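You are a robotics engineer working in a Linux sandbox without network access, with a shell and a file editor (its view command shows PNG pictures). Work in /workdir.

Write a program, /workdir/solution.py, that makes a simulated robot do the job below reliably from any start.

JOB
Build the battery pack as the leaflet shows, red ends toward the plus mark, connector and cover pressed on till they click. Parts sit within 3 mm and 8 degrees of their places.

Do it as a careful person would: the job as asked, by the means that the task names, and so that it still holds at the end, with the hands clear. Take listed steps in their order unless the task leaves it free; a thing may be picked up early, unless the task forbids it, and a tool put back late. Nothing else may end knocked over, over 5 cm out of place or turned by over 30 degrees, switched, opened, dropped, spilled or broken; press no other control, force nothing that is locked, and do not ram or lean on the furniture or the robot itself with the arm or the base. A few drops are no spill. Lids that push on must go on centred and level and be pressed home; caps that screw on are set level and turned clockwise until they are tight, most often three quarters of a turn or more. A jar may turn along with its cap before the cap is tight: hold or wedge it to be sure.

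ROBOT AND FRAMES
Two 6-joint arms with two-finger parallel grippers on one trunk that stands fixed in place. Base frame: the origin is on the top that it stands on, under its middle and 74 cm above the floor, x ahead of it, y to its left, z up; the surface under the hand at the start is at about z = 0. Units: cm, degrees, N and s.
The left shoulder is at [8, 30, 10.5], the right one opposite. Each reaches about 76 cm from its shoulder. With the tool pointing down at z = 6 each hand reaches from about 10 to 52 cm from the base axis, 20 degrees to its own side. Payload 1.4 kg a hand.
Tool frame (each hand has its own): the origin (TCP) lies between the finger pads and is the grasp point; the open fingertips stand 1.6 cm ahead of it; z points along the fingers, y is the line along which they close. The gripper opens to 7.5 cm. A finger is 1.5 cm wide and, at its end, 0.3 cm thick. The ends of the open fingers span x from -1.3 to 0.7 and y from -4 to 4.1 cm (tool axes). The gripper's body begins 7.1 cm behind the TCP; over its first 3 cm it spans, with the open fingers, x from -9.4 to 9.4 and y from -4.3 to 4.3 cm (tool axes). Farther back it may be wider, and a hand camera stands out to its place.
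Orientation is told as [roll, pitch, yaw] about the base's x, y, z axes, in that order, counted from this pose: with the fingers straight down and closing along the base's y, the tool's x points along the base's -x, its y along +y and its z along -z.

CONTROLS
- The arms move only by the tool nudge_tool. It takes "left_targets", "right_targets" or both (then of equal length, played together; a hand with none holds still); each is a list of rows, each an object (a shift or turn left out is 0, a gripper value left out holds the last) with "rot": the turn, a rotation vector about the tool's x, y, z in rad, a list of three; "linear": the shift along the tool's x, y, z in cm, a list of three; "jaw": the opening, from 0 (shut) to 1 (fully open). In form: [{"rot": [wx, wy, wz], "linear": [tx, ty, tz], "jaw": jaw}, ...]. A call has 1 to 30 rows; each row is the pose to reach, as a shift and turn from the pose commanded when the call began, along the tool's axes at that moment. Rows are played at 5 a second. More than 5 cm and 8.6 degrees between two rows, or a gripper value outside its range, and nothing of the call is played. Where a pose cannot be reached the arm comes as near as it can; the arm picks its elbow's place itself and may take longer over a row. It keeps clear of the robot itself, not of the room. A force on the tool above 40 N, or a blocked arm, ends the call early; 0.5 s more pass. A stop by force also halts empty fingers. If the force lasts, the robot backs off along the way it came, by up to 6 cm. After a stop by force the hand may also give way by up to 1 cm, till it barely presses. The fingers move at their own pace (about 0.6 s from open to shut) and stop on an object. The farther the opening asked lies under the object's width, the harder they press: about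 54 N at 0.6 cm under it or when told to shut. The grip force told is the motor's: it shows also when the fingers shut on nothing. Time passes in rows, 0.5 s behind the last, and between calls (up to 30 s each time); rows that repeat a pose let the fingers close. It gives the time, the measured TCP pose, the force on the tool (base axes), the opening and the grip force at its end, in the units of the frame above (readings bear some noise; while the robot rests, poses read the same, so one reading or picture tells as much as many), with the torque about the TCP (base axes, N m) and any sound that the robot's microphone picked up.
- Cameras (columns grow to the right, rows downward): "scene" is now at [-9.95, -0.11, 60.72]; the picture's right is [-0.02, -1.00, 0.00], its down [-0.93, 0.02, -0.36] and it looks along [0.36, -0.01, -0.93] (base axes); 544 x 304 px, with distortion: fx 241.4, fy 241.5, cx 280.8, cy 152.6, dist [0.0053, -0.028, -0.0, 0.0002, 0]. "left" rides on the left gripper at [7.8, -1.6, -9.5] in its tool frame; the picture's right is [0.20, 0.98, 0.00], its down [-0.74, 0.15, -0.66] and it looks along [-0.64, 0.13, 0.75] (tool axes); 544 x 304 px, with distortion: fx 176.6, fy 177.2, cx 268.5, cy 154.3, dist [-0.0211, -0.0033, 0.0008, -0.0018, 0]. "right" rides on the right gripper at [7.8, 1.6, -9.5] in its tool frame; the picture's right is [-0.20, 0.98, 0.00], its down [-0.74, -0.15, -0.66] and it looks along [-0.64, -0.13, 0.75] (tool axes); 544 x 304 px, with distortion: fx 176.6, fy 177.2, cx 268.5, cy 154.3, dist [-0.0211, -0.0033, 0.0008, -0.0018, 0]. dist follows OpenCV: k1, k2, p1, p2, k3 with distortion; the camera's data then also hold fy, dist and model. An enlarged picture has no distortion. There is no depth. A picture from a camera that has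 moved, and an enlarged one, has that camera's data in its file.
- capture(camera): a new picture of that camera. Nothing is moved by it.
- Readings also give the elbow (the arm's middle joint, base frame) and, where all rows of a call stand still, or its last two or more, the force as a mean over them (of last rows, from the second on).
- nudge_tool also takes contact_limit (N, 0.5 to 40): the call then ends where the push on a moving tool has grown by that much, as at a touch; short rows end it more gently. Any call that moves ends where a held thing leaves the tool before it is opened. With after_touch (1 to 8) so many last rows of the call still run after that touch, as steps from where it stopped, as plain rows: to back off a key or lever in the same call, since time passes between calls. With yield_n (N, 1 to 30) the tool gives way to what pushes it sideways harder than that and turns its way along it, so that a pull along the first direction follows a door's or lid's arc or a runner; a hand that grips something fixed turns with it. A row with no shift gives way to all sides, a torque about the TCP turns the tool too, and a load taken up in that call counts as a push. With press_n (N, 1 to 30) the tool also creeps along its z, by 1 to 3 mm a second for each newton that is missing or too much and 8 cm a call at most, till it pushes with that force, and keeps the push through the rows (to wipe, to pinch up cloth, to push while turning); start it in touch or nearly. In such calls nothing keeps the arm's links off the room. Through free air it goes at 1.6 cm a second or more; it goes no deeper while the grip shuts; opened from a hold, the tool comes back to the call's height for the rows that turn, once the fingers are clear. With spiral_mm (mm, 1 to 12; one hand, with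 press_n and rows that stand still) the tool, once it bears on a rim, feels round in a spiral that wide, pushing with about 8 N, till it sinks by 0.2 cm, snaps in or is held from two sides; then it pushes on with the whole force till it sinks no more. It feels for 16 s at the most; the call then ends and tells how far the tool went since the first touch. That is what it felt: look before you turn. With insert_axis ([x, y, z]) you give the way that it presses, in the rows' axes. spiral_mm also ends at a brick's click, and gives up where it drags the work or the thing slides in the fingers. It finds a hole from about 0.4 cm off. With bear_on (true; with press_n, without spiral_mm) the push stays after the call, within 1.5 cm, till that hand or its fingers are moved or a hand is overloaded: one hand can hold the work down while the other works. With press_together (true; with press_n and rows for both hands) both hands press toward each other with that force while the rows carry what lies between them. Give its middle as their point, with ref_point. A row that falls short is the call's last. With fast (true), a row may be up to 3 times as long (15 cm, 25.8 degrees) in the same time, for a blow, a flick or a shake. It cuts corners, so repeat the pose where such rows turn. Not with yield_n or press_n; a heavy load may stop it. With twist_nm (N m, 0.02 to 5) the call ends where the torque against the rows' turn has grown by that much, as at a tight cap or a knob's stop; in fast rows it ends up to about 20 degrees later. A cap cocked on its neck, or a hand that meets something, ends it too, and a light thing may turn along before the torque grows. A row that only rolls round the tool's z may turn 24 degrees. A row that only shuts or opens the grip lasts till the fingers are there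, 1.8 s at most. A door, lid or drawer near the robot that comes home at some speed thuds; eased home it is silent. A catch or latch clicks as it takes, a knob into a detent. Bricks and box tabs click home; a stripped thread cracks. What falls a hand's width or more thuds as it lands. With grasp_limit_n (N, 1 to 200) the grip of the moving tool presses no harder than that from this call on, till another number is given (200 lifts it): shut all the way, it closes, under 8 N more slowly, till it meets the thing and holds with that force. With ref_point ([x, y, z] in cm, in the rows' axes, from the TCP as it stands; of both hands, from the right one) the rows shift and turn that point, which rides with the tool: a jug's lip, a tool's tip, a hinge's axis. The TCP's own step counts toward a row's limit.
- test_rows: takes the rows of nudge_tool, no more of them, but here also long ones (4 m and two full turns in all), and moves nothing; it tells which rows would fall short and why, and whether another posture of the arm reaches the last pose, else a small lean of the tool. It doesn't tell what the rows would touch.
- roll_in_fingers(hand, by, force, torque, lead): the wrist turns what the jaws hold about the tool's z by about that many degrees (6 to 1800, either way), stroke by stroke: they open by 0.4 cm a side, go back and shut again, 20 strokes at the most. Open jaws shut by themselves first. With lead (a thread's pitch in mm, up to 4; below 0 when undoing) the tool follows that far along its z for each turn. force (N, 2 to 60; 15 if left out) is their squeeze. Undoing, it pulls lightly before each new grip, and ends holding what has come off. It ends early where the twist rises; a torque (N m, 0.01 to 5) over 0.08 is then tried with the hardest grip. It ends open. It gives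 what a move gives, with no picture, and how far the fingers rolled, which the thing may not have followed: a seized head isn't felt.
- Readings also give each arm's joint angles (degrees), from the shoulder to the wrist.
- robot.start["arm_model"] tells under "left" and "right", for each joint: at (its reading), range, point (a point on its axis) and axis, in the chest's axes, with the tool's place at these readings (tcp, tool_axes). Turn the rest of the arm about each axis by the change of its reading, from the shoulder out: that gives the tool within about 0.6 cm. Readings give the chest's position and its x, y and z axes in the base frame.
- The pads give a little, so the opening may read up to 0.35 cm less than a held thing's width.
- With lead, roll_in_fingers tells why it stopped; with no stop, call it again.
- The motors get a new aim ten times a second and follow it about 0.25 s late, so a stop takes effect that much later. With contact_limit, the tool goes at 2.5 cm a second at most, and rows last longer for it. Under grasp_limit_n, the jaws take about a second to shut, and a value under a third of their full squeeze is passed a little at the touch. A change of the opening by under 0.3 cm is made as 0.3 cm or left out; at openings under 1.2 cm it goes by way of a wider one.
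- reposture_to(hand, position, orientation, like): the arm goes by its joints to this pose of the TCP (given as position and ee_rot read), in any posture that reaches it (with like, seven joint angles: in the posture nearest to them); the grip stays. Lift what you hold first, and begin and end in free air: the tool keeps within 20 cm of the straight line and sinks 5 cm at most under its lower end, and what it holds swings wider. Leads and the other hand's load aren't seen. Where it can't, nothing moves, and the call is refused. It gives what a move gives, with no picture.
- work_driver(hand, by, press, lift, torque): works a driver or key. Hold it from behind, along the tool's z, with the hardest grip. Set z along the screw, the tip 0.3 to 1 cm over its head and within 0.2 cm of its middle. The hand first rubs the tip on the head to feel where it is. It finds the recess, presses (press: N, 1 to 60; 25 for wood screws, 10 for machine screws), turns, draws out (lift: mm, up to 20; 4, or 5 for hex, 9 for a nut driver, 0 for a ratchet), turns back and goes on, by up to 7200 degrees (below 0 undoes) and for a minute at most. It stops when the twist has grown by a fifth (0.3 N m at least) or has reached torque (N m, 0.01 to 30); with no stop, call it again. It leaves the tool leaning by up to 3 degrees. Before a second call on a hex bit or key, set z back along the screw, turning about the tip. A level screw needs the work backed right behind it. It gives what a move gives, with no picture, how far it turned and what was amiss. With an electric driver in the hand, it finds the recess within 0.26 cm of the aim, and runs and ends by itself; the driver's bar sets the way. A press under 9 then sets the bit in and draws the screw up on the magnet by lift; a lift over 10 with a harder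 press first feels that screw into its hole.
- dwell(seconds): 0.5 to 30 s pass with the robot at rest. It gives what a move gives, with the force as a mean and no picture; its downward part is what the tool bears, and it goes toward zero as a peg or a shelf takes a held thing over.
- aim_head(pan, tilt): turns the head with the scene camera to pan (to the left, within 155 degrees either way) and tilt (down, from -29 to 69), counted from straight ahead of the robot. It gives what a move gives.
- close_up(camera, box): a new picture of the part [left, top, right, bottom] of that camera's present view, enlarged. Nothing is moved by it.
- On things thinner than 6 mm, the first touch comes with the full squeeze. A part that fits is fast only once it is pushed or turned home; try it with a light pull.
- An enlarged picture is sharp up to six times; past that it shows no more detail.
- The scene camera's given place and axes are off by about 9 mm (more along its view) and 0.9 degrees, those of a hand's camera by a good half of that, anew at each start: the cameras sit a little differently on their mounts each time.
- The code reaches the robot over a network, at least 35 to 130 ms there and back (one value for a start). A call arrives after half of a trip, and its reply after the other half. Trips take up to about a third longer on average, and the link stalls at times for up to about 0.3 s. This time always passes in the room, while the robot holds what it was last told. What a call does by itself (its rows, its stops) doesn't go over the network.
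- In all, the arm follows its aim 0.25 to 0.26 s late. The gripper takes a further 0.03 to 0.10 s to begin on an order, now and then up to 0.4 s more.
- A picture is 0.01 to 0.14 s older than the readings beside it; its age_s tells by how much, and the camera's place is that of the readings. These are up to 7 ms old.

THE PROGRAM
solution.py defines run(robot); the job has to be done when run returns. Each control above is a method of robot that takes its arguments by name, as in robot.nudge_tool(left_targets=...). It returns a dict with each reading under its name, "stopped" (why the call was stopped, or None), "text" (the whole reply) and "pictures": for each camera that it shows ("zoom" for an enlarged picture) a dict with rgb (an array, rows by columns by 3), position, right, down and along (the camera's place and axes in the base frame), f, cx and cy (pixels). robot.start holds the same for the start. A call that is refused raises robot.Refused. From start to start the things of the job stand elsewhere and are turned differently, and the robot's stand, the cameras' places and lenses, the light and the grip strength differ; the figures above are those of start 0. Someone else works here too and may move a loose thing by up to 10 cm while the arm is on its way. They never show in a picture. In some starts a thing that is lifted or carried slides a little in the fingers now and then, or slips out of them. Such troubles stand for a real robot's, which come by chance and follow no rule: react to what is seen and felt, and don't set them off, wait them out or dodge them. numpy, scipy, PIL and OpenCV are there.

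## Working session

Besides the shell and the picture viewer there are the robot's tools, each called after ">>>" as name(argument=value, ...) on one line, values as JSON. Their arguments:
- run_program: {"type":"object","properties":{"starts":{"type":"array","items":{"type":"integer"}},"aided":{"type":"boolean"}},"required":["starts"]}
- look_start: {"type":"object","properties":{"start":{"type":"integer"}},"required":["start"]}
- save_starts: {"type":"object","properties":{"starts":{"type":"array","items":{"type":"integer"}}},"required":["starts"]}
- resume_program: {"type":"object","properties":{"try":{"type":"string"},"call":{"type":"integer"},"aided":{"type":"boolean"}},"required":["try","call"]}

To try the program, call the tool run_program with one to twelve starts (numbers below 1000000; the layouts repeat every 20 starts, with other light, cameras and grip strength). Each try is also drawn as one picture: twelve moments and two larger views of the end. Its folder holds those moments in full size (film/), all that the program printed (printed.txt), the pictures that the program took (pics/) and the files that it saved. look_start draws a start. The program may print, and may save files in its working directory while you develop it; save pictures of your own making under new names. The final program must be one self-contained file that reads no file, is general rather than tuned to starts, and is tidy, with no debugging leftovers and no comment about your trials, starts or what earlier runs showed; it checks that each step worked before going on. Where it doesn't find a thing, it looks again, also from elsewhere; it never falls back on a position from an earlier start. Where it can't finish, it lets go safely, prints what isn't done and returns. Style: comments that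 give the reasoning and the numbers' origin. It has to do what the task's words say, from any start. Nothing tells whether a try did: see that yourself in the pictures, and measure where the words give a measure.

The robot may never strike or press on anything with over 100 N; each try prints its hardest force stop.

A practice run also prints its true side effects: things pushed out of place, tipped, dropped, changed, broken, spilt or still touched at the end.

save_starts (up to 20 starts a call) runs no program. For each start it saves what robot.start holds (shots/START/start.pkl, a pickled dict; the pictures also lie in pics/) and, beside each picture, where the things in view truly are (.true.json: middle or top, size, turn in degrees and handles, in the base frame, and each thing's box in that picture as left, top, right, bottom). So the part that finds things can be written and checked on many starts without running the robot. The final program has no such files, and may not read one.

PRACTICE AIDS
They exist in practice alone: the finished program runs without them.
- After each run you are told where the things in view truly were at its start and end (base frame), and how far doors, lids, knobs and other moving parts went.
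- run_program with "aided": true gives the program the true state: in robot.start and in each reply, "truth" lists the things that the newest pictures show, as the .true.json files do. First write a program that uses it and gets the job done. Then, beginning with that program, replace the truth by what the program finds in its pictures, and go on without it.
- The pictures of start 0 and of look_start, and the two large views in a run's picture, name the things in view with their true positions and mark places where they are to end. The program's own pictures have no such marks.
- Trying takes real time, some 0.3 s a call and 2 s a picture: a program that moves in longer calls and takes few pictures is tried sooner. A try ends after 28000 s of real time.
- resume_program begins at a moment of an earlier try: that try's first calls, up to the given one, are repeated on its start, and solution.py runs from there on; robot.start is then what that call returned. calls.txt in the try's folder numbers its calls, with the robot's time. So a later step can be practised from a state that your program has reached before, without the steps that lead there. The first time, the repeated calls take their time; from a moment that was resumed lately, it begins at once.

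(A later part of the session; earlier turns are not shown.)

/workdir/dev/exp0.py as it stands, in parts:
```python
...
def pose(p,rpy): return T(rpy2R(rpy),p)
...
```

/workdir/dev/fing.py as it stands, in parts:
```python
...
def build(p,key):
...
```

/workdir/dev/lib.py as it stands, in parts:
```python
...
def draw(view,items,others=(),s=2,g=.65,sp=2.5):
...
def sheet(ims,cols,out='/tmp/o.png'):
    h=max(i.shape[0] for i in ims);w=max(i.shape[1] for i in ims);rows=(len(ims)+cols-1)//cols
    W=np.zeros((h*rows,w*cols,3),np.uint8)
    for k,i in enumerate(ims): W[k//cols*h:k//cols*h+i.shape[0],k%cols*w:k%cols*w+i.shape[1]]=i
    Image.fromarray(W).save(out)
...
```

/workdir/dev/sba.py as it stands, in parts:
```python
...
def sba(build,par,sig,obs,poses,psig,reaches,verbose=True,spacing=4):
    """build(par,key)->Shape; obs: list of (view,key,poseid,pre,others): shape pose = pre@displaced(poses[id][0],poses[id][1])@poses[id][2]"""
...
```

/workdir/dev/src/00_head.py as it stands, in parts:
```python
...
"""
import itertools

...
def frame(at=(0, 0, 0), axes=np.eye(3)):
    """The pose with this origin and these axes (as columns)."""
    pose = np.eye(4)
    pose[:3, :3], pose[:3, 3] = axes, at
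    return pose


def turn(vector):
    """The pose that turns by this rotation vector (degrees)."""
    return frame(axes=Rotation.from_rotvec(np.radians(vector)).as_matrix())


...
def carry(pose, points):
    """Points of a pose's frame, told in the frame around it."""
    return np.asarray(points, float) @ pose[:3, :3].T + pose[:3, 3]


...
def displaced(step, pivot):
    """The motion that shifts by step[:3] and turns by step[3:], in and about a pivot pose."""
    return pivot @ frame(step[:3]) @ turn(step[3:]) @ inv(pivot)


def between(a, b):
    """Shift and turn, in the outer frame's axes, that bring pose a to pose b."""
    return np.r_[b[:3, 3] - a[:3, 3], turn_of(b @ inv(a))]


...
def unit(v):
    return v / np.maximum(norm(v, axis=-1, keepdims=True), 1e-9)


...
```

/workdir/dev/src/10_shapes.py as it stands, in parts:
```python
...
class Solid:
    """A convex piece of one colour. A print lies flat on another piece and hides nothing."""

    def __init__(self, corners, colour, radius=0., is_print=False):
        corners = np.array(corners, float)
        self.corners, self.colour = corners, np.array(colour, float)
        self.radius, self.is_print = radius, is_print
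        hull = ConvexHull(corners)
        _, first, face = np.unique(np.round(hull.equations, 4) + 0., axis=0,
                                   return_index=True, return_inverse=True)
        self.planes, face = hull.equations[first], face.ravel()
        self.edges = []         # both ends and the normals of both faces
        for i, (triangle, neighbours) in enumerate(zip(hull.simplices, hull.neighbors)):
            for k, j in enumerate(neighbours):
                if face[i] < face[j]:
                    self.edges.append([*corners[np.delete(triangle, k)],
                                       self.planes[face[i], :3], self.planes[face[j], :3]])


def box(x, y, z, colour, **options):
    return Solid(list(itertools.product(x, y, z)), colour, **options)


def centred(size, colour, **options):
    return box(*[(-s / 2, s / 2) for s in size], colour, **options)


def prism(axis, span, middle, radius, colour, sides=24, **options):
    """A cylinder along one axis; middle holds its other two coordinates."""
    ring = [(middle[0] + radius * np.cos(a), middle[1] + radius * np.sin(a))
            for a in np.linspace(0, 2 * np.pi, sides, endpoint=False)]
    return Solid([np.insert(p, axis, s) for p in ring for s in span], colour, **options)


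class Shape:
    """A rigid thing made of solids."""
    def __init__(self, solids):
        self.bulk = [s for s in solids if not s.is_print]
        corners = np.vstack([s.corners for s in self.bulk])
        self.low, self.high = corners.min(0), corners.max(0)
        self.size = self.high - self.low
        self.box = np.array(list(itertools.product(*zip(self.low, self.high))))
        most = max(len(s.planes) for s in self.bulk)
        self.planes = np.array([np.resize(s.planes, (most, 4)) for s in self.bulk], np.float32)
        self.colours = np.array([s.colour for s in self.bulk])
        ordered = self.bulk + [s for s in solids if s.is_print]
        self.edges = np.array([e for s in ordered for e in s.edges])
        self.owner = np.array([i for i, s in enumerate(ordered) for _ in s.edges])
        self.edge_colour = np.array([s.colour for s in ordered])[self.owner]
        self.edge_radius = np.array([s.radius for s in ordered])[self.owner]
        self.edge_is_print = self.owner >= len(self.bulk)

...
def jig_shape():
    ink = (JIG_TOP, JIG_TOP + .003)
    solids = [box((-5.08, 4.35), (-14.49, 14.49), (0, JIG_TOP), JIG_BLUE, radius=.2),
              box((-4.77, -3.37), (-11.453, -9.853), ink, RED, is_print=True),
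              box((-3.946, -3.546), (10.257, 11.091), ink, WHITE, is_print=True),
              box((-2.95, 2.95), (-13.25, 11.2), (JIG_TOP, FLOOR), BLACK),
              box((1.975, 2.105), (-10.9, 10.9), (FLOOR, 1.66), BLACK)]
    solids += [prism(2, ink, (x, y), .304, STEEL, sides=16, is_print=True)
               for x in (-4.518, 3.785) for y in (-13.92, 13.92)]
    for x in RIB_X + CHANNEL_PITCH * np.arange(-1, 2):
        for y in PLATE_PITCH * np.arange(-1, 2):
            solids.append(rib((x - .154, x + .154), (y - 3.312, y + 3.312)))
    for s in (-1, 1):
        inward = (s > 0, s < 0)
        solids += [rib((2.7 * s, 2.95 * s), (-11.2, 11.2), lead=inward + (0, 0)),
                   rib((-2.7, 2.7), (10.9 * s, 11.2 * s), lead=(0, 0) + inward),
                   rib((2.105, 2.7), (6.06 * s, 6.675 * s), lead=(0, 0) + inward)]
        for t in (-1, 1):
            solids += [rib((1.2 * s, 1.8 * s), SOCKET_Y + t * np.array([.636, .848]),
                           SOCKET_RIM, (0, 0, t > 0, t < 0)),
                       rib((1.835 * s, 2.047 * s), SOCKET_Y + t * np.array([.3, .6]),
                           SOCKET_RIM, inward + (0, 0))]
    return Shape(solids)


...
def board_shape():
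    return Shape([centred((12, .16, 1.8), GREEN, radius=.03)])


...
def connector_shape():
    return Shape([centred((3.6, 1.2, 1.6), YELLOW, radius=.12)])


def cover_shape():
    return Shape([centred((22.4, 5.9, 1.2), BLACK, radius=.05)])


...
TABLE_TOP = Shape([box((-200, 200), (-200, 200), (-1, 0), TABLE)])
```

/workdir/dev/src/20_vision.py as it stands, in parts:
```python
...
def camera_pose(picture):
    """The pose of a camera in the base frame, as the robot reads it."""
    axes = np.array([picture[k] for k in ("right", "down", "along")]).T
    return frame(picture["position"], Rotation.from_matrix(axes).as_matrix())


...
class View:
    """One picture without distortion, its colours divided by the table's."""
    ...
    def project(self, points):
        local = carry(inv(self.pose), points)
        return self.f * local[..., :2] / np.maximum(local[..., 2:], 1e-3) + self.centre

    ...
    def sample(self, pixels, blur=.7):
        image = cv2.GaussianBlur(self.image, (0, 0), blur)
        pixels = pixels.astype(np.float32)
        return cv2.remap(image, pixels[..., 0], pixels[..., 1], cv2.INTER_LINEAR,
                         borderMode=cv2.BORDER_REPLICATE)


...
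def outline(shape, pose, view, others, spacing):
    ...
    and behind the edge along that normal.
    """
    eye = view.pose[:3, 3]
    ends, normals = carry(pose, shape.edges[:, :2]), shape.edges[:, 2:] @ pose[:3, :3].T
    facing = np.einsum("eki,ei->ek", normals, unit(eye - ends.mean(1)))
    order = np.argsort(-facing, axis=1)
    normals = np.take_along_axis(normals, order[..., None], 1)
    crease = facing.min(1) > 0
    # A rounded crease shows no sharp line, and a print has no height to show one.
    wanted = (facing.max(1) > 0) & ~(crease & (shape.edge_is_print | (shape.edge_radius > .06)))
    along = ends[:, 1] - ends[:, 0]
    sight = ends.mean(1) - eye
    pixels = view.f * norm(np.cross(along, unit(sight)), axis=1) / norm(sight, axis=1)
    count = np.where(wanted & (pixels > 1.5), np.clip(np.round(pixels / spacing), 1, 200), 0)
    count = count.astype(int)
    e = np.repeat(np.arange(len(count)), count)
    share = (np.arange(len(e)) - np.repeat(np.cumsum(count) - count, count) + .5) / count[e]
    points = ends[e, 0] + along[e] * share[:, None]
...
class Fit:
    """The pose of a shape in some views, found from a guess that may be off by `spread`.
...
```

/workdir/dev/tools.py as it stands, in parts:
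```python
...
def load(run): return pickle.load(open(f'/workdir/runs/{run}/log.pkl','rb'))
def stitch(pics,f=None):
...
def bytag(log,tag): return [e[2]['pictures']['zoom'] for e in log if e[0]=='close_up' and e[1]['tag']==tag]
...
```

View /tmp/o.png

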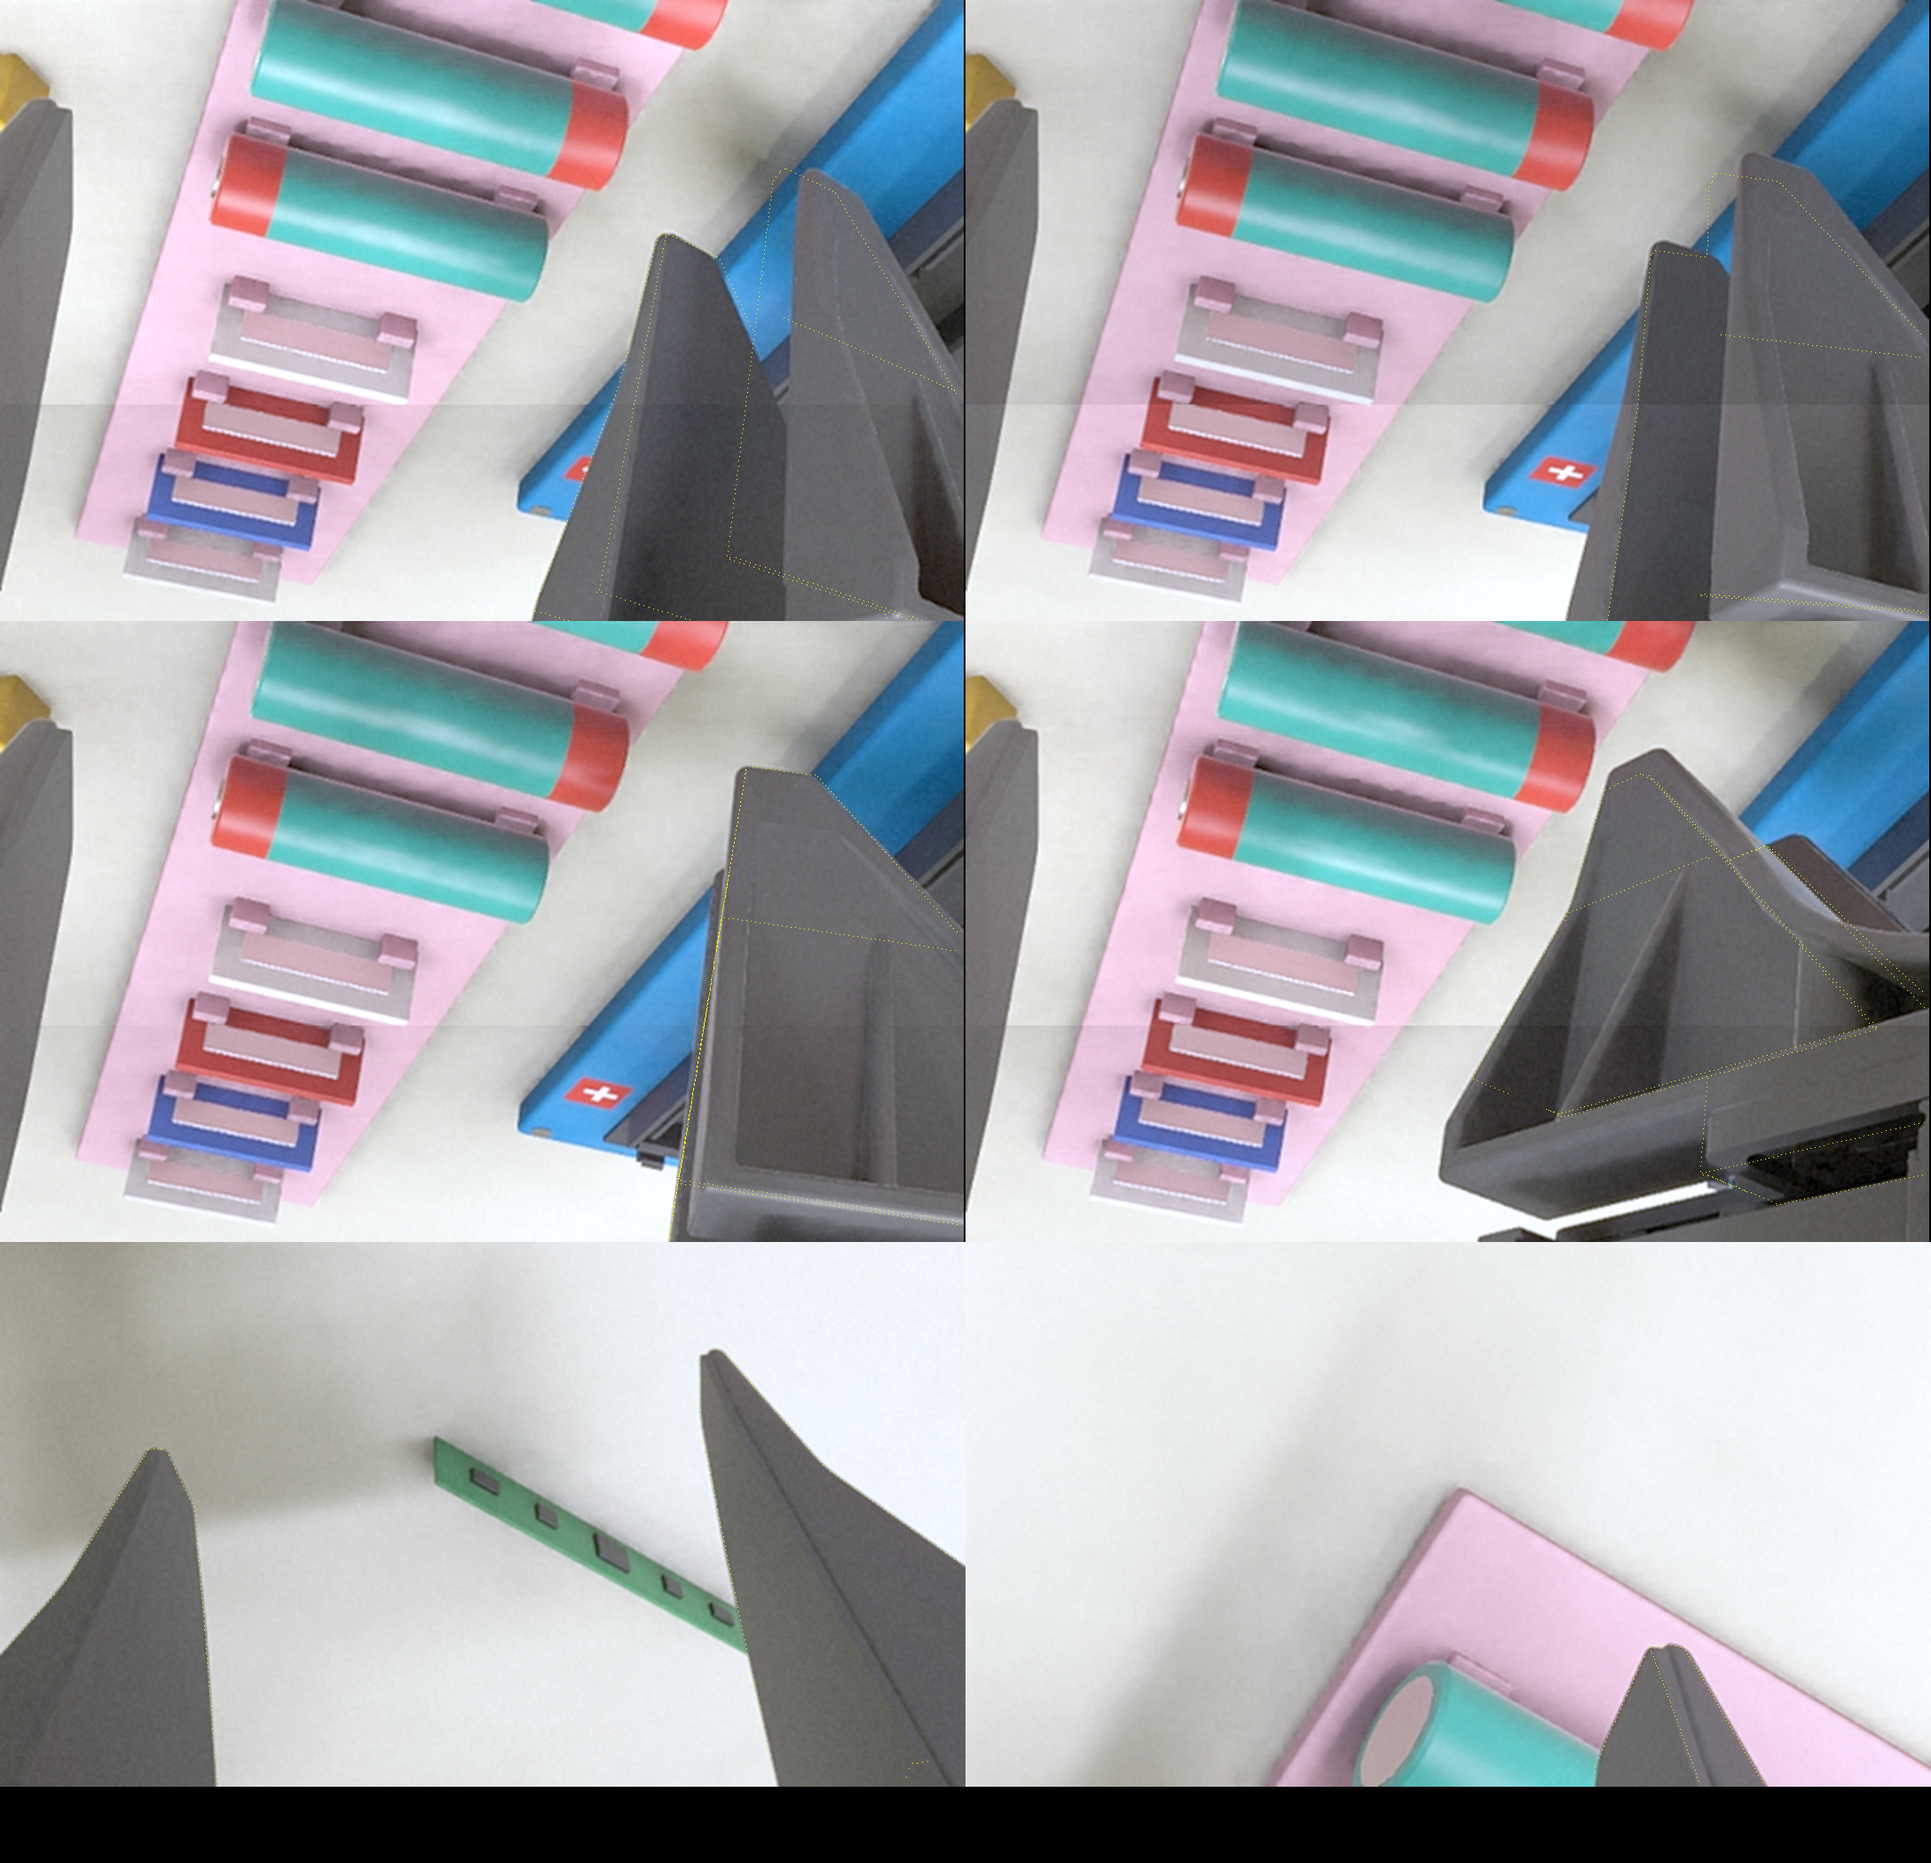

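```bash
cd /workdir/dev; cat >> src/10_shapes.py <<'EOF'


# The hand in its tool frame, measured from its own camera's pictures at several openings.
TIP, TIP_X = 1.6, (-.85, .25)


def finger_section(side, gap, height, inner, outer):
    """Corners of a finger at a height over its tip; the far edge leans back by 41 degrees."""
    return [(x, side * (gap / 2 + y + .03 * height), TIP - height)
            for x in (TIP_X[0] - .87 * height, TIP_X[1] + .01 * height) for y in (inner, outer)]


@functools.lru_cache(64)
def fingers_shape(gap):
    solids = []
    for side in (-1, 1):
        for start, end, radius in (((.08, 0, .15), (6.6, 0, .15), 0),               # pad
                                   ((0, .1, .31), (6.6, .1, 1.23), .07),            # blade
                                   ((2.76, .12, .7), (6.6, .12, 2.15), .07)):       # root
            solids.append(Solid(finger_section(side, gap, *start) + finger_section(side, gap, *end),
                                BLACK, radius=radius, plain=True))
    return Shape(solids)


PALM = Shape([box((-9.4, .9), (-7, 7), (-10.1, -5), BLACK)])
EOF
python3 - <<'EOF'
import re
p='/workdir/dev/src/10_shapes.py';s=open(p).read()
s=s.replace('''    """A convex piece of one colour. A print lies flat on another piece and hides nothing."""

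    def __init__(self, corners, colour, radius=0., is_print=False):''','''    """A convex piece of one colour, its edges rounded by radius.

    A print lies flat on another piece and hides nothing; a plain piece shows its outline only.
    """

    def __init__(self, corners, colour, radius=0., is_print=False, plain=False):''')
s=s.replace("self.radius, self.is_print = radius, is_print","self.radius, self.is_print, self.plain = radius, is_print, plain or is_print")
s=s.replace("self.edge_is_print = self.owner >= len(self.bulk)","self.edge_plain = np.array([s.plain for s in ordered])[self.owner]")
open(p,'w').write(s)
p='/workdir/dev/src/20_vision.py';s=open(p).read()
s=s.replace('''    # A rounded crease shows no sharp line, and a print has no height to show one.
    wanted = (facing.max(1) > 0) & ~(crease & (shape.edge_is_print | (shape.edge_radius > .06)))''','''    wanted = (facing.max(1) > 0) & ~(crease & shape.edge_plain)''')
open(p,'w').write(s)
p='/workdir/dev/src/00_head.py';s=open(p).read()
s=s.replace("import itertools","import functools\nimport itertools")
open(p,'w').write(s)
p='/workdir/dev/src/10_shapes.py';s=open(p).read()
s=s.replace("JIG_BLUE, radius=.2)","JIG_BLUE, radius=.2, plain=True)")
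open(p,'w').write(s)
EOF
cat > parts0.py <<'EOF'
from sba import *
import tools
L=load('006');W=np.array([185,171,138.]);I=np.eye(4);tab=[(TABLE_TOP,I)]
def zrot(a): return turn([0,0,a])
init={'B':(board_shape(),frame([40,-38.7,.9])@zrot(41+90)),'K':(connector_shape(),frame([17.6,-11.9,.8])@zrot(-51+90)),'C':(cover_shape(),frame([46.9,5.7,.6])@zrot(-80))}
out={};ims=[]
for t in ['B1','B2','B3','B4','K1','K2','K3','C2']:
    P=bytag(L,t);q=tools.stitch(P,f=np.median([p['f'] for p in P])/2);C=camera_pose(q)
    v=View(q,W,C);sh,G=init[t[0]];best=None
    for a in(0,90):
      for k in range(1):
        f=Fit(sh,G@zrot(a),[v],tab,[.7,.7,.5,2,2,3],frame(C[:3,3]),reaches=(50,25,12,5))
        if best is None or f.quality>best.quality: best=f
    print(t,best.quality,best.step);out[t]=best.pose;ims.append(draw(v,[(sh,best.pose)],tab,s=1))
pickle.dump(out,open('parts0.pkl','wb'));sheet(ims,4)
EOF
python3 parts0.py
```

```text
B1 0.9176470588235294 [ 0.377  0.101  0.449 -0.173  4.039  1.374]
B2 0.2922077922077922 [ 1.117 -0.991  0.933  1.467  6.647  3.369]
B3 0.6065573770491803 [-0.206  0.531 -0.154 -3.194 -0.129  1.533]
B4 0.976878612716763 [0.203 0.386 0.142 0.772 3.399 1.429]
K1 0.7948717948717948 [ 0.636 -1.049  0.326 -1.908  0.736  2.091]
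K2 0.9433962264150944 [ 2.144 -0.501  0.419 -3.638  2.83   2.806]
K3 0.8532110091743119 [ 0.175 -0.376  0.038 -3.678  0.333  1.896]
C2 0.78 [-0.05  -0.153 -0.047 -1.908  1.735 -0.245]
```

View /tmp/o.png

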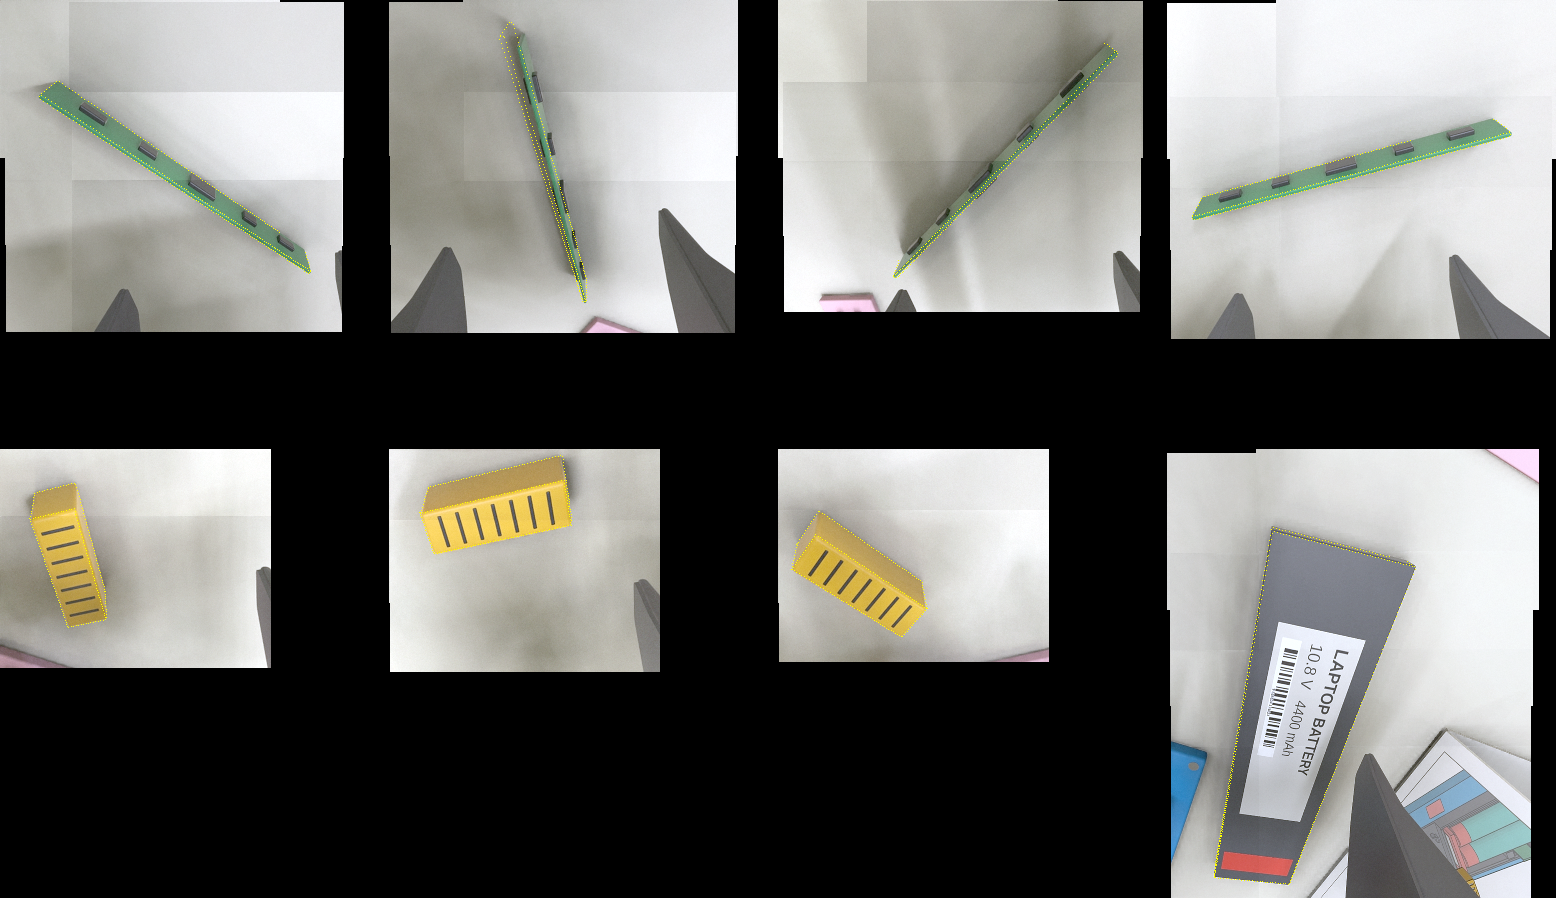

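```bash
cd /workdir/dev; cat >> lib.py <<'EOF'
def face(view,pose,o,a,b,ra,rb,s=60,grid=1.):
    A,B=np.meshgrid(np.arange(ra[0],ra[1],1/s),np.arange(rb[1],rb[0],-1/s))
    uv=view.project(carry(pose,np.array(o)+A[...,None]*a+B[...,None]*b))
    im=(np.clip(view.sample(uv,.3)/1.3,0,1)**.7*255).astype(np.uint8).copy()
    for g in np.arange(np.ceil(ra[0]/grid)*grid,ra[1],grid):
        u=int(round((g-ra[0])*s));im[::5,min(u,im.shape[1]-1)]=(255,0,255);cv2.putText(im,'%g'%round(g,2),(u+2,12),0,.4,(255,0,0),1)
    for g in np.arange(np.ceil(rb[0]/grid)*grid,rb[1],grid):
        u=int(round((rb[1]-g)*s));im[min(u,im.shape[0]-1),::5]=(255,0,255);cv2.putText(im,'%g'%round(g,2),(2,u-2),0,.4,(255,0,0),1)
    return im
EOF
cat > parts1.py <<'EOF'
from sba import *
import tools
L=load('006');W=np.array([185,171,138.]);I=np.eye(4);tab=[(TABLE_TOP,I)]
po=pickle.load(open('parts0.pkl','rb'))
def V(t): 
    P=bytag(L,t);q=tools.stitch(P,f=np.median([p['f'] for p in P]));return View(q,W,camera_pose(q))
ims=[]
for t in('B1','B4'):
    v=V(t);s=np.sign(carry(inv(po[t]),v.pose[:3,3])[1]);print(s,po[t])
    ims.append(face(v,po[t],(0,.25*s,0),X,Z,(-6.5,6.5),(-1.5,1.5),110,.5))
ims.append(face(V('K2'),po['K2'],(0,0,.8),X,Y,(-2,2),(-.8,.8),250,.2))
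ims.append(face(V('C2'),po['C2'],(0,0,.6),X,Y,(-12,12),(-3.2,3.2),60,1))
sheet(ims,1)
EOF
python3 parts1.py
```

```text
-1.0 [[ -0.737   0.672   0.07   39.384]
 [ -0.674  -0.739   0.004 -38.514]
 [  0.055  -0.045   0.998   0.975]
 [  0.      0.      0.      1.   ]]
-1.0 [[ -0.737   0.673   0.059  39.451]
 [ -0.675  -0.738  -0.013 -38.056]
 [  0.035  -0.05    0.998   0.836]
 [  0.      0.      0.      1.   ]]
```

View /tmp/o.png

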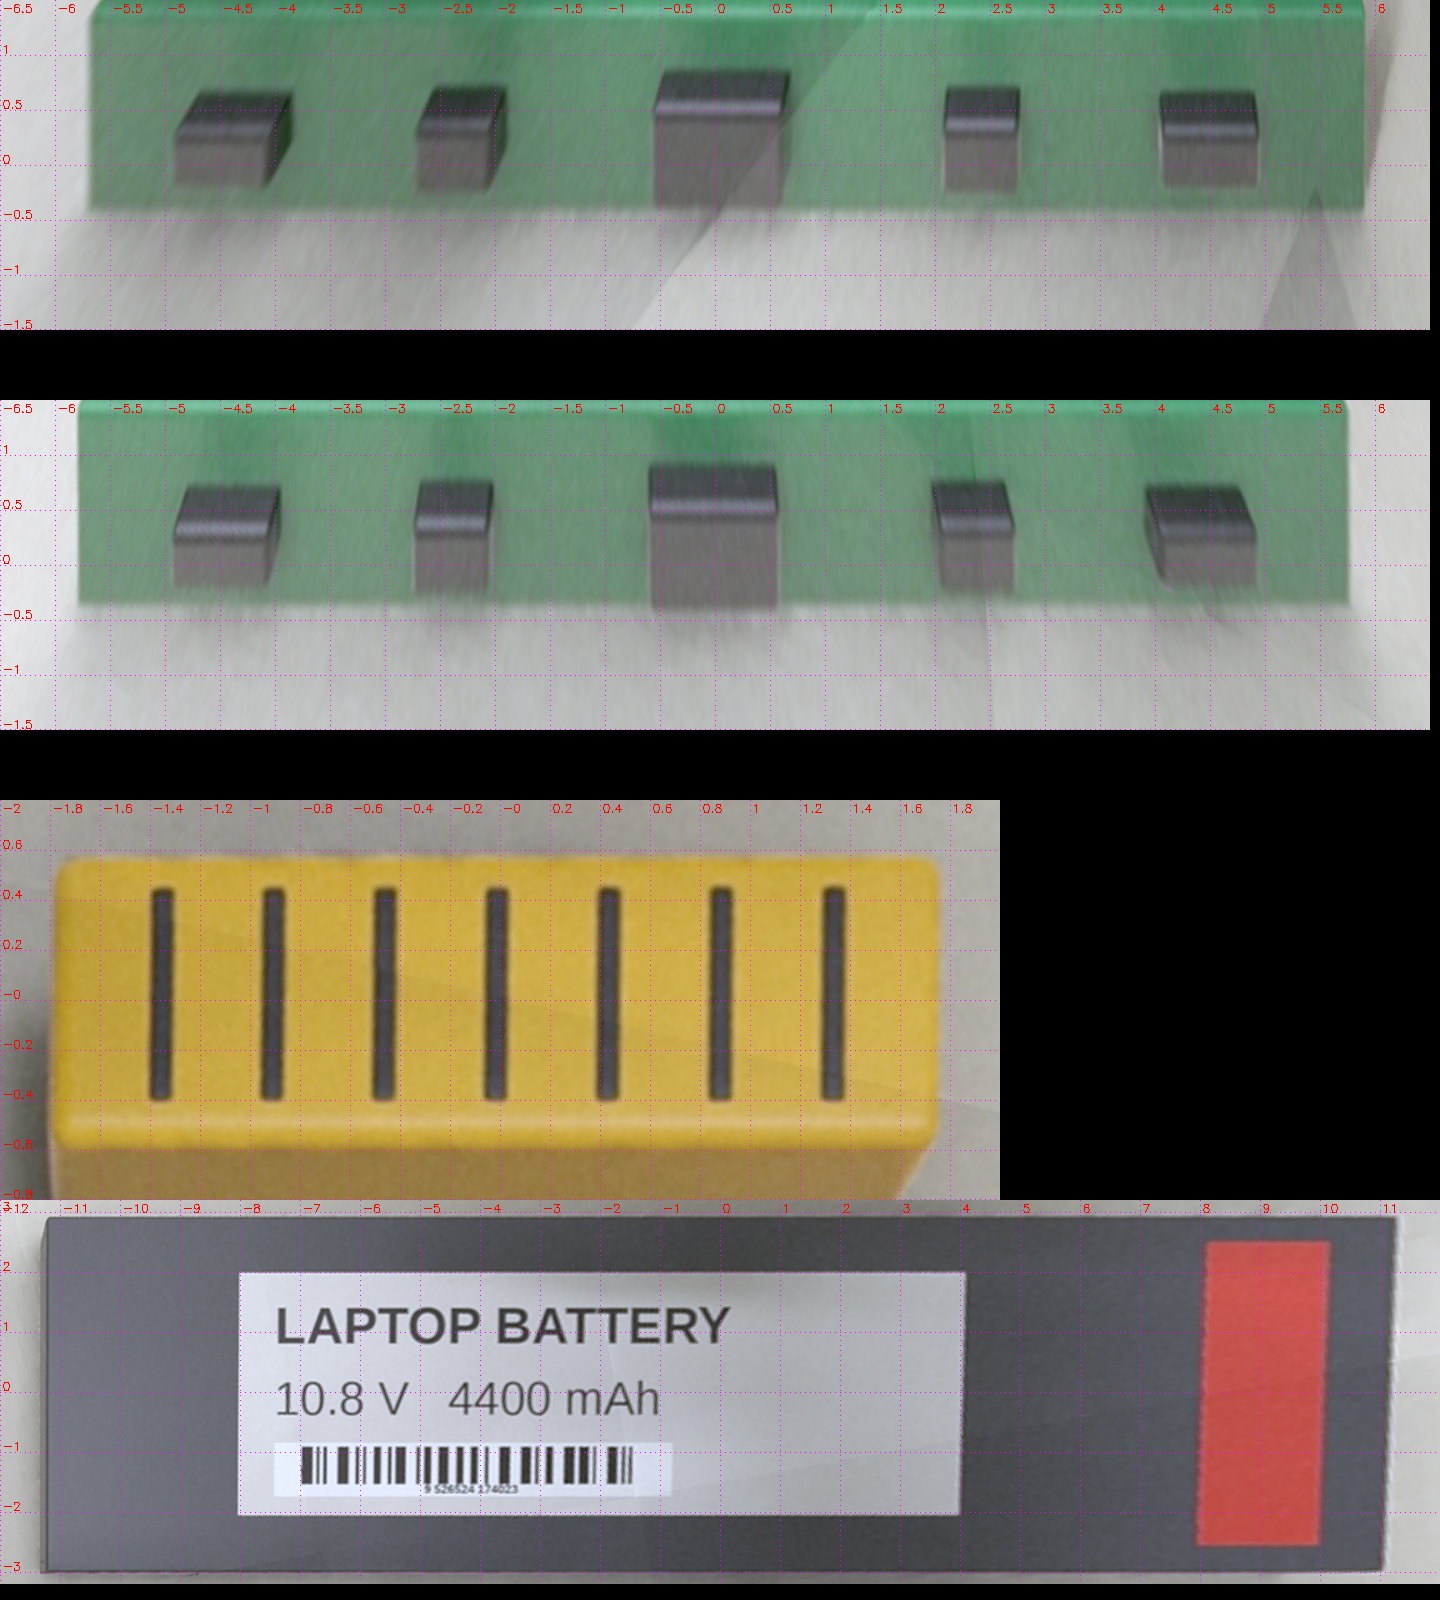

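```bash
cd /workdir/dev; cat > parts2.py <<'EOF'
from sba import *
import tools
L=load('006');W=np.array([185,171,138.]);I=np.eye(4);tab=[(TABLE_TOP,I)]
po=pickle.load(open('parts0.pkl','rb'))
def views(t): return [View(p,W,camera_pose(p)) for p in bytag(L,t)]
def stitched(t):
    P=bytag(L,t);q=tools.stitch(P,f=np.median([p['f'] for p in P]));return View(q,W,camera_pose(q))
def bboard(p,key):
    S=[centred((12,p['t'],p['h']),GREEN,radius=p['r'])]
    for x,w,h in((0,p['w0'],p['h0']),(p['x1'],p['w1'],p['h1']),(-p['x1'],p['w1'],p['h1']),(p['x2'],p['w2'],p['h2']),(-p['x2'],p['w2'],p['h2'])):
        for s in(-1,1): S.append(box((x-w/2,x+w/2),(s*p['t']/2,s*p['c']),(p['z']-h/2,p['z']+h/2),BLACK,radius=p['rc'],plain=True))
    return Shape(S)
def bcon(p,key):
    S=[centred((3.6,p['w'],p['h']),YELLOW,radius=p['r'],plain=True)]
    for k in range(-3,4): S.append(box((k*p['p']-p['sw'],k*p['p']+p['sw']),(-p['sl'],p['sl']),(p['h']/2,p['h']/2+.005),DARK,is_print=True))
    return Shape(S)
def bcov(p,key):
    return Shape([centred((22.4,p['w'],1.2),BLACK,radius=p['r'],plain=True),box((p['l0'],p['l1']),(-p['lw'],p['lw']),(.6,.605),WHITE,is_print=True),box((p['r0'],p['r1']),(-p['rw'],p['rw']),(.6,.605),RED,is_print=True)])
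ims=[]
def go(build,par,sig,tags):
    obs=[(v,0,t,po[t],tab) for t in tags for v in views(t)]
    par,P,st=sba(build,par,{k:sig for k in par},obs,{t:(I,I) for t in tags},{t:[1]*3+[5]*3 for t in tags},[10,8,5,4,3,3,2.5])
    for t in tags:
        v=stitched(t);pp=po[t]@displaced(st[t],I);im=draw(v,[(build(par,0),pp)],tab,s=1);ims.append(im[:700,:700])
go(bboard,dict(t=.16,h=1.8,r=.03,w0=1.2,h0=1.,x1=2.4,w1=.7,h1=.6,x2=4.5,w2=.9,h2=.5,c=.25,z=0.,rc=.04),.1,['B1','B3','B4'])
go(bcon,dict(w=1.2,h=1.6,r=.12,p=.45,sw=.045,sl=.42),.1,['K1','K2','K3'])
go(bcov,dict(w=5.9,r=.03,l0=-8.,l1=4.,lw=2.,r0=8.,r1=10.,rw=2.5),.1,['C2'])
sheet(ims,4)
EOF
python3 parts2.py | grep -v "^[0-9.]* [0-9]* med"
```

```text
t=0.022(0.011) h=1.877(0.047) r=-0.212(0.024) w0=1.304(0.023) h0=0.881(0.038) x1=2.454(0.009) w1=0.776(0.017) h1=0.545(0.037) x2=4.598(0.011) w2=0.928(0.013) h2=0.416(0.038) c=0.257(0.003) z=-0.194(0.009) rc=0.273(0.025)
B1 [-0.062  0.041 -0.114  1.525 -0.72  -0.301]
B3 [-0.116 -0.095  0.078 -7.399 -0.26  -0.127]
B4 [-0.01   0.065 -0.255 -0.274 -0.419 -0.167]
[(167.0, 0.91, 0.09), (136.0, 0.92, 0.07), (384.0, 0.9, 0.07), (374.0, 0.89, 0.06), (180.0, 0.91, 0.09), (265.0, 0.87, 0.08), (72.0, 0.92, 0.21), (158.0, 0.8, 0.25), (251.0, 0.86, 0.26), (305.0, 0.82, 0.2), (288.0, 0.69, 0.29), (288.0, 0.69, 0.25), (58.0, 0.81, 0.15), (149.0, 0.9, 0.09), (377.0, 0.93, 0.1), (330.0, 0.94, 0.08), (140.0, 0.94, 0.13), (24.0, 0.96, 0.12)]
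w=1.196(0.011) h=1.619(0.019) r=0.105(0.015) p=0.451(0.001) sw=0.046(0.001) sl=0.439(0.011)
K1 [ 0.039  0.004 -0.083 -0.051  1.305 -0.031]
K2 [ 0.032  0.077 -0.159 -1.394 -1.805 -0.797]
K3 [ 0.047 -0.064 -0.151  1.702  0.527 -0.118]
[(324.0, 0.7, 0.06), (363.0, 0.74, 0.07), (434.0, 0.89, 0.06), (203.0, 0.85, 0.05), (277.0, 0.79, 0.06), (408.0, 0.79, 0.06)]
w=5.881(0.006) r=0.043(0.016) l0=-7.995(0.005) l1=4.044(0.013) lw=2.009(0.003) r0=8.029(0.016) r1=10.054(0.016) rw=2.512(0.009)
C2 [-0.042 -0.019  0.023  1.537 -0.022  0.013]
[(89.0, 1.0, 0.06), (90.0, 1.0, 0.05), (198.0, 1.0, 0.04), (164.0, 1.0, 0.04), (285.0, 1.0, 0.03), (165.0, 1.0, 0.03), (411.0, 1.0, 0.04), (209.0, 1.0, 0.03)]
```

View /tmp/o.png

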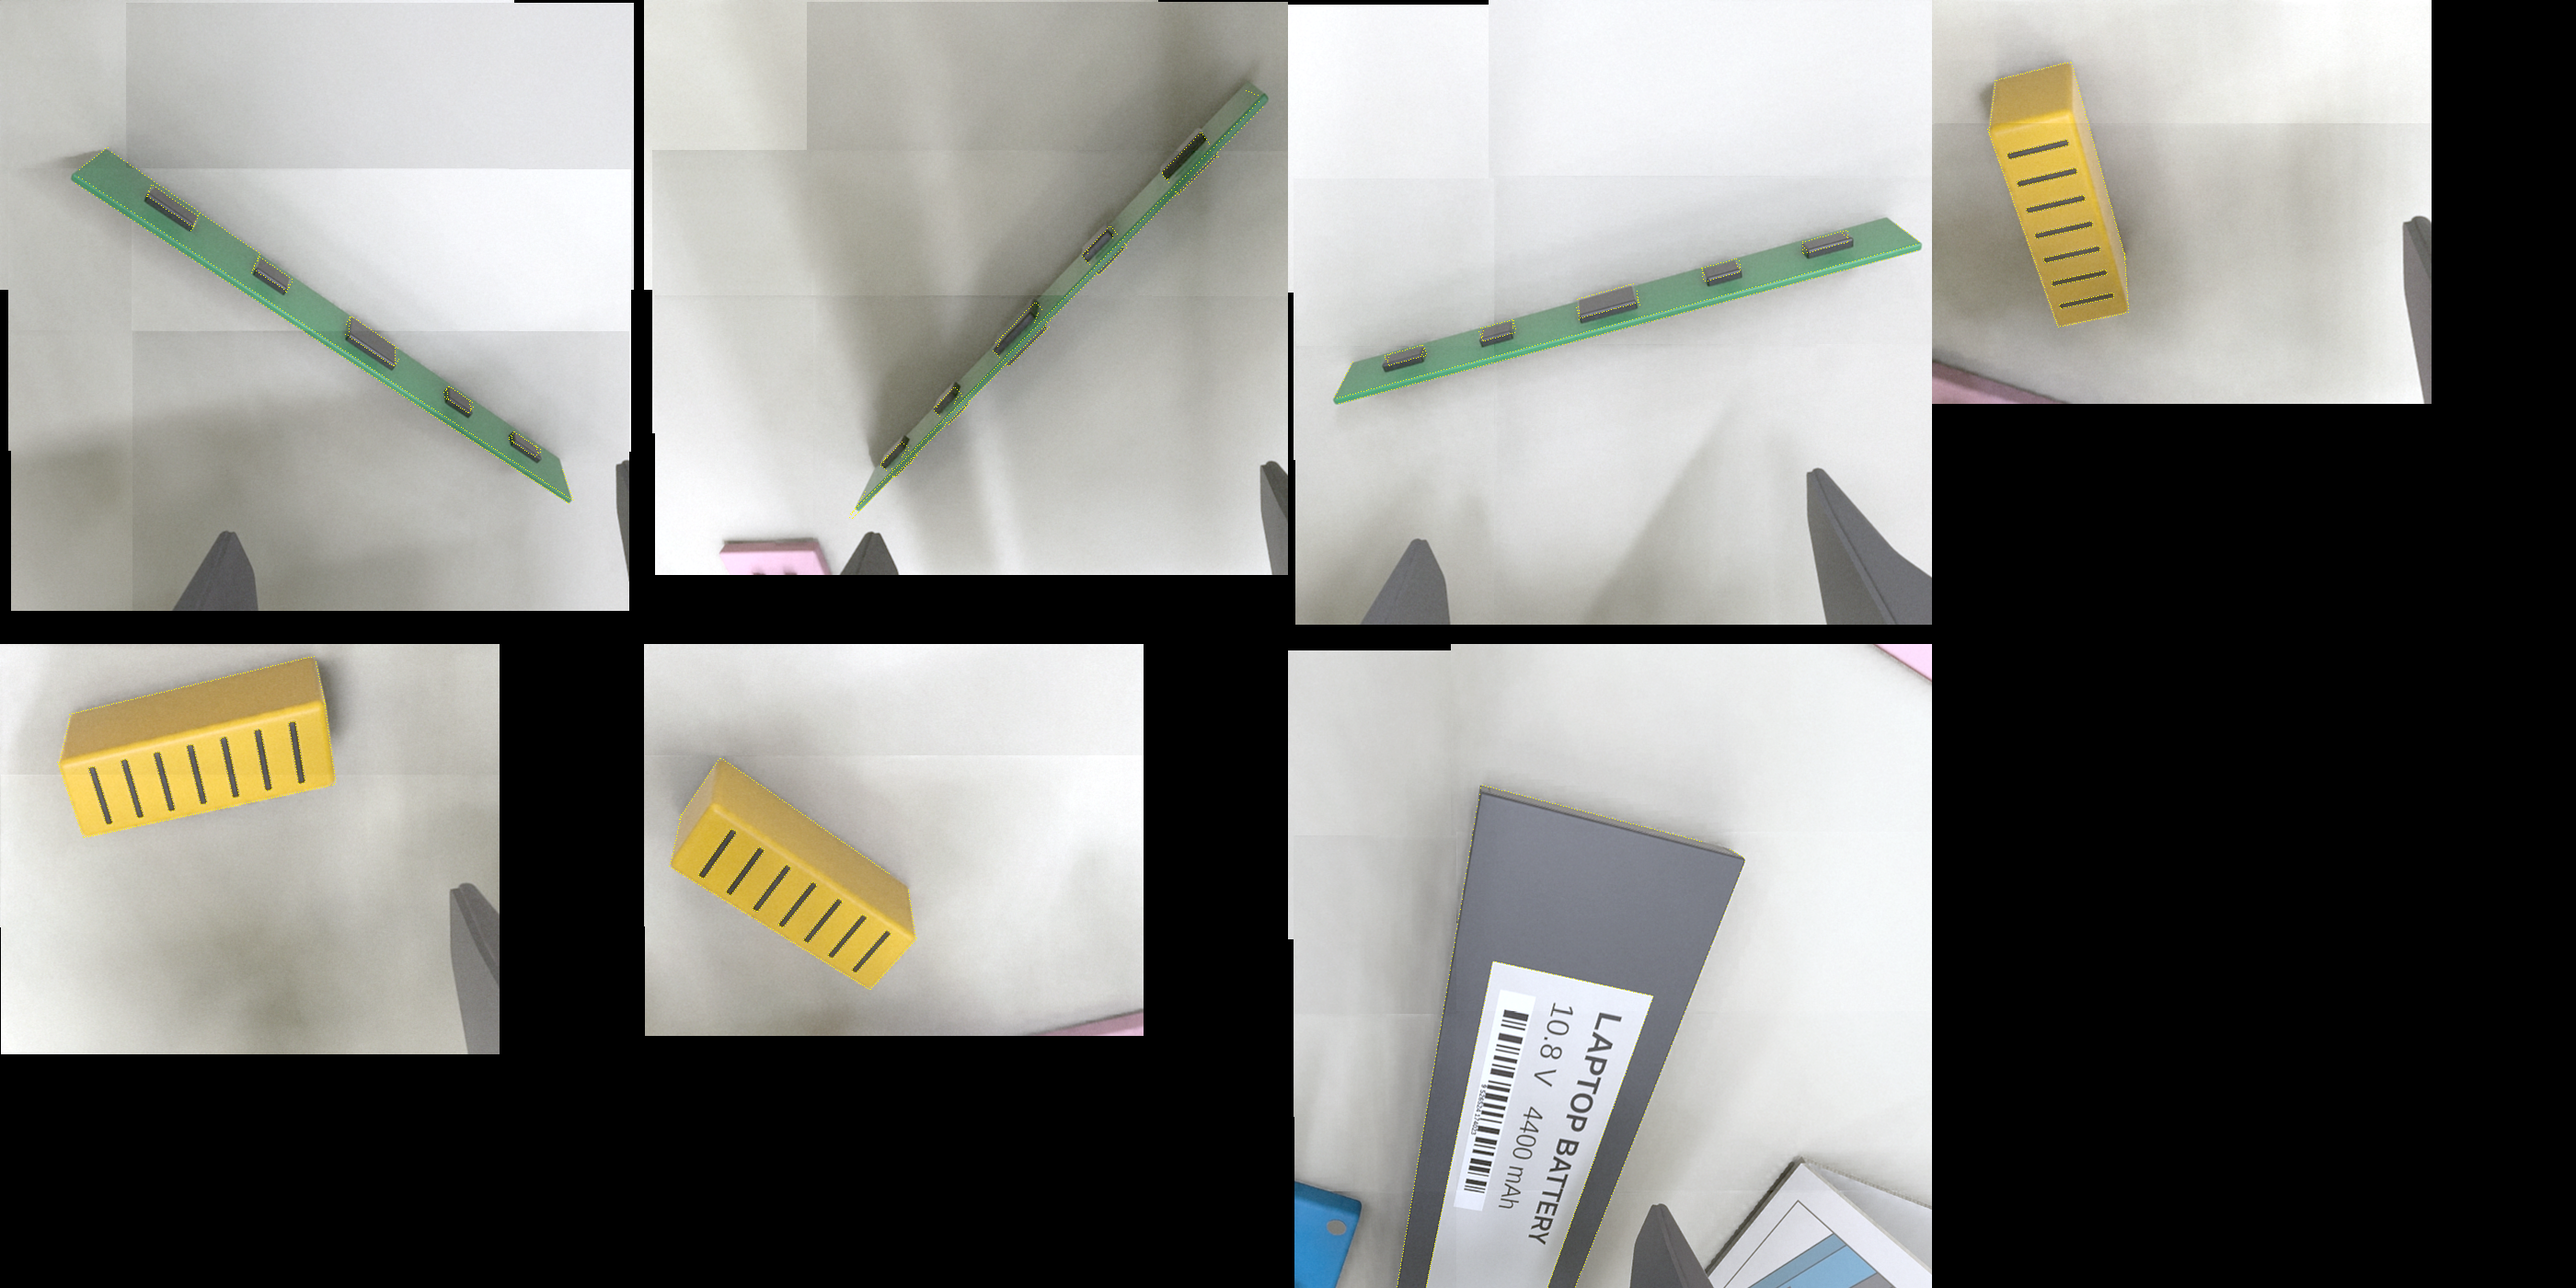

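```bash
cd /workdir/dev; cat > parts3.py <<'EOF'
from sba import *
import tools
L=load('006');L9=load('009');W=np.array([185,171,138.]);I=np.eye(4);tab=[(TABLE_TOP,I)]
def views(LL,t): return [View(p,W,camera_pose(p)) for p in bytag(LL,t)]
def stitched(LL,t,k=1):
    P=bytag(LL,t);q=tools.stitch(P,f=np.median([p['f'] for p in P])*k);return View(q,W,camera_pose(q))
S=[box((21.5,30.3),(-35,15.5),(0,.5),PINK,plain=True)]
for y,c in((-16.5,WHITE),(-21.7,RED),(-26.9,BLUE),(-32.1,WHITE)): S.append(box((23.65,28.15),(y-.2,y+.2),(.5,2.3),c))
for y in(-10.5,-5.9,-1.3): S.append(prism(0,(22.65,29.15),(y,1.45),.9,TEAL))
row=Shape(S[1:]);mat=[(Shape(S[:1]),I)]
ims=[];out={}
for LL,t in((L,'P1'),(L,'P2'),(L9,'Y0')):
    v=stitched(LL,t,.4);best=None
    for e in([0,0,0],[-2,2.5,2],[2,-2,-2],[3,0,0],[-3,0,0],[0,3,0],[0,-3,0]):
        piv=frame(v.pose[:3,3]);f=Fit(row,displaced([0,0,0]+e,piv),[v],tab+mat,[.6,.6,.4,1.5,1.5,1.5],piv,reaches=(20,12,5,3))
        if best is None or f.quality>best.quality: best=f
    print(t,best.quality,between(I,best.pose));out[t]=best.pose
    v=stitched(LL,t);v.pose=inv(best.pose)@v.pose
    ims.append(draw(v,[(row,I)],tab+mat,s=1)[:800])
    if t=='Y0': ims+=[face(v,I,(25.9,-21.5,1.4),X,Z,(-3,3),(-1.3,1.3),200,.2),face(v,I,(25.9,-10.5,1.45),X,unit(np.cross(X,v.pose[:3,3]-[25.9,-10.5,1.45])),(-3.6,3.6),(-1.3,1.3),200,.2)]
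pickle.dump(out,open('parts3.pkl','wb'))
sheet(ims,2)
EOF
python3 parts3.py
```

```text
P1 0.5095057034220533 [-1.167 -1.376  1.195 -1.635  3.892  1.844]
P2 0.35283018867924526 [-1.023 -2.197  0.544 -2.693  3.057  2.272]
Y0 0.4946524064171123 [-0.77  -1.261  0.672 -2.181  0.515 -0.507]
```

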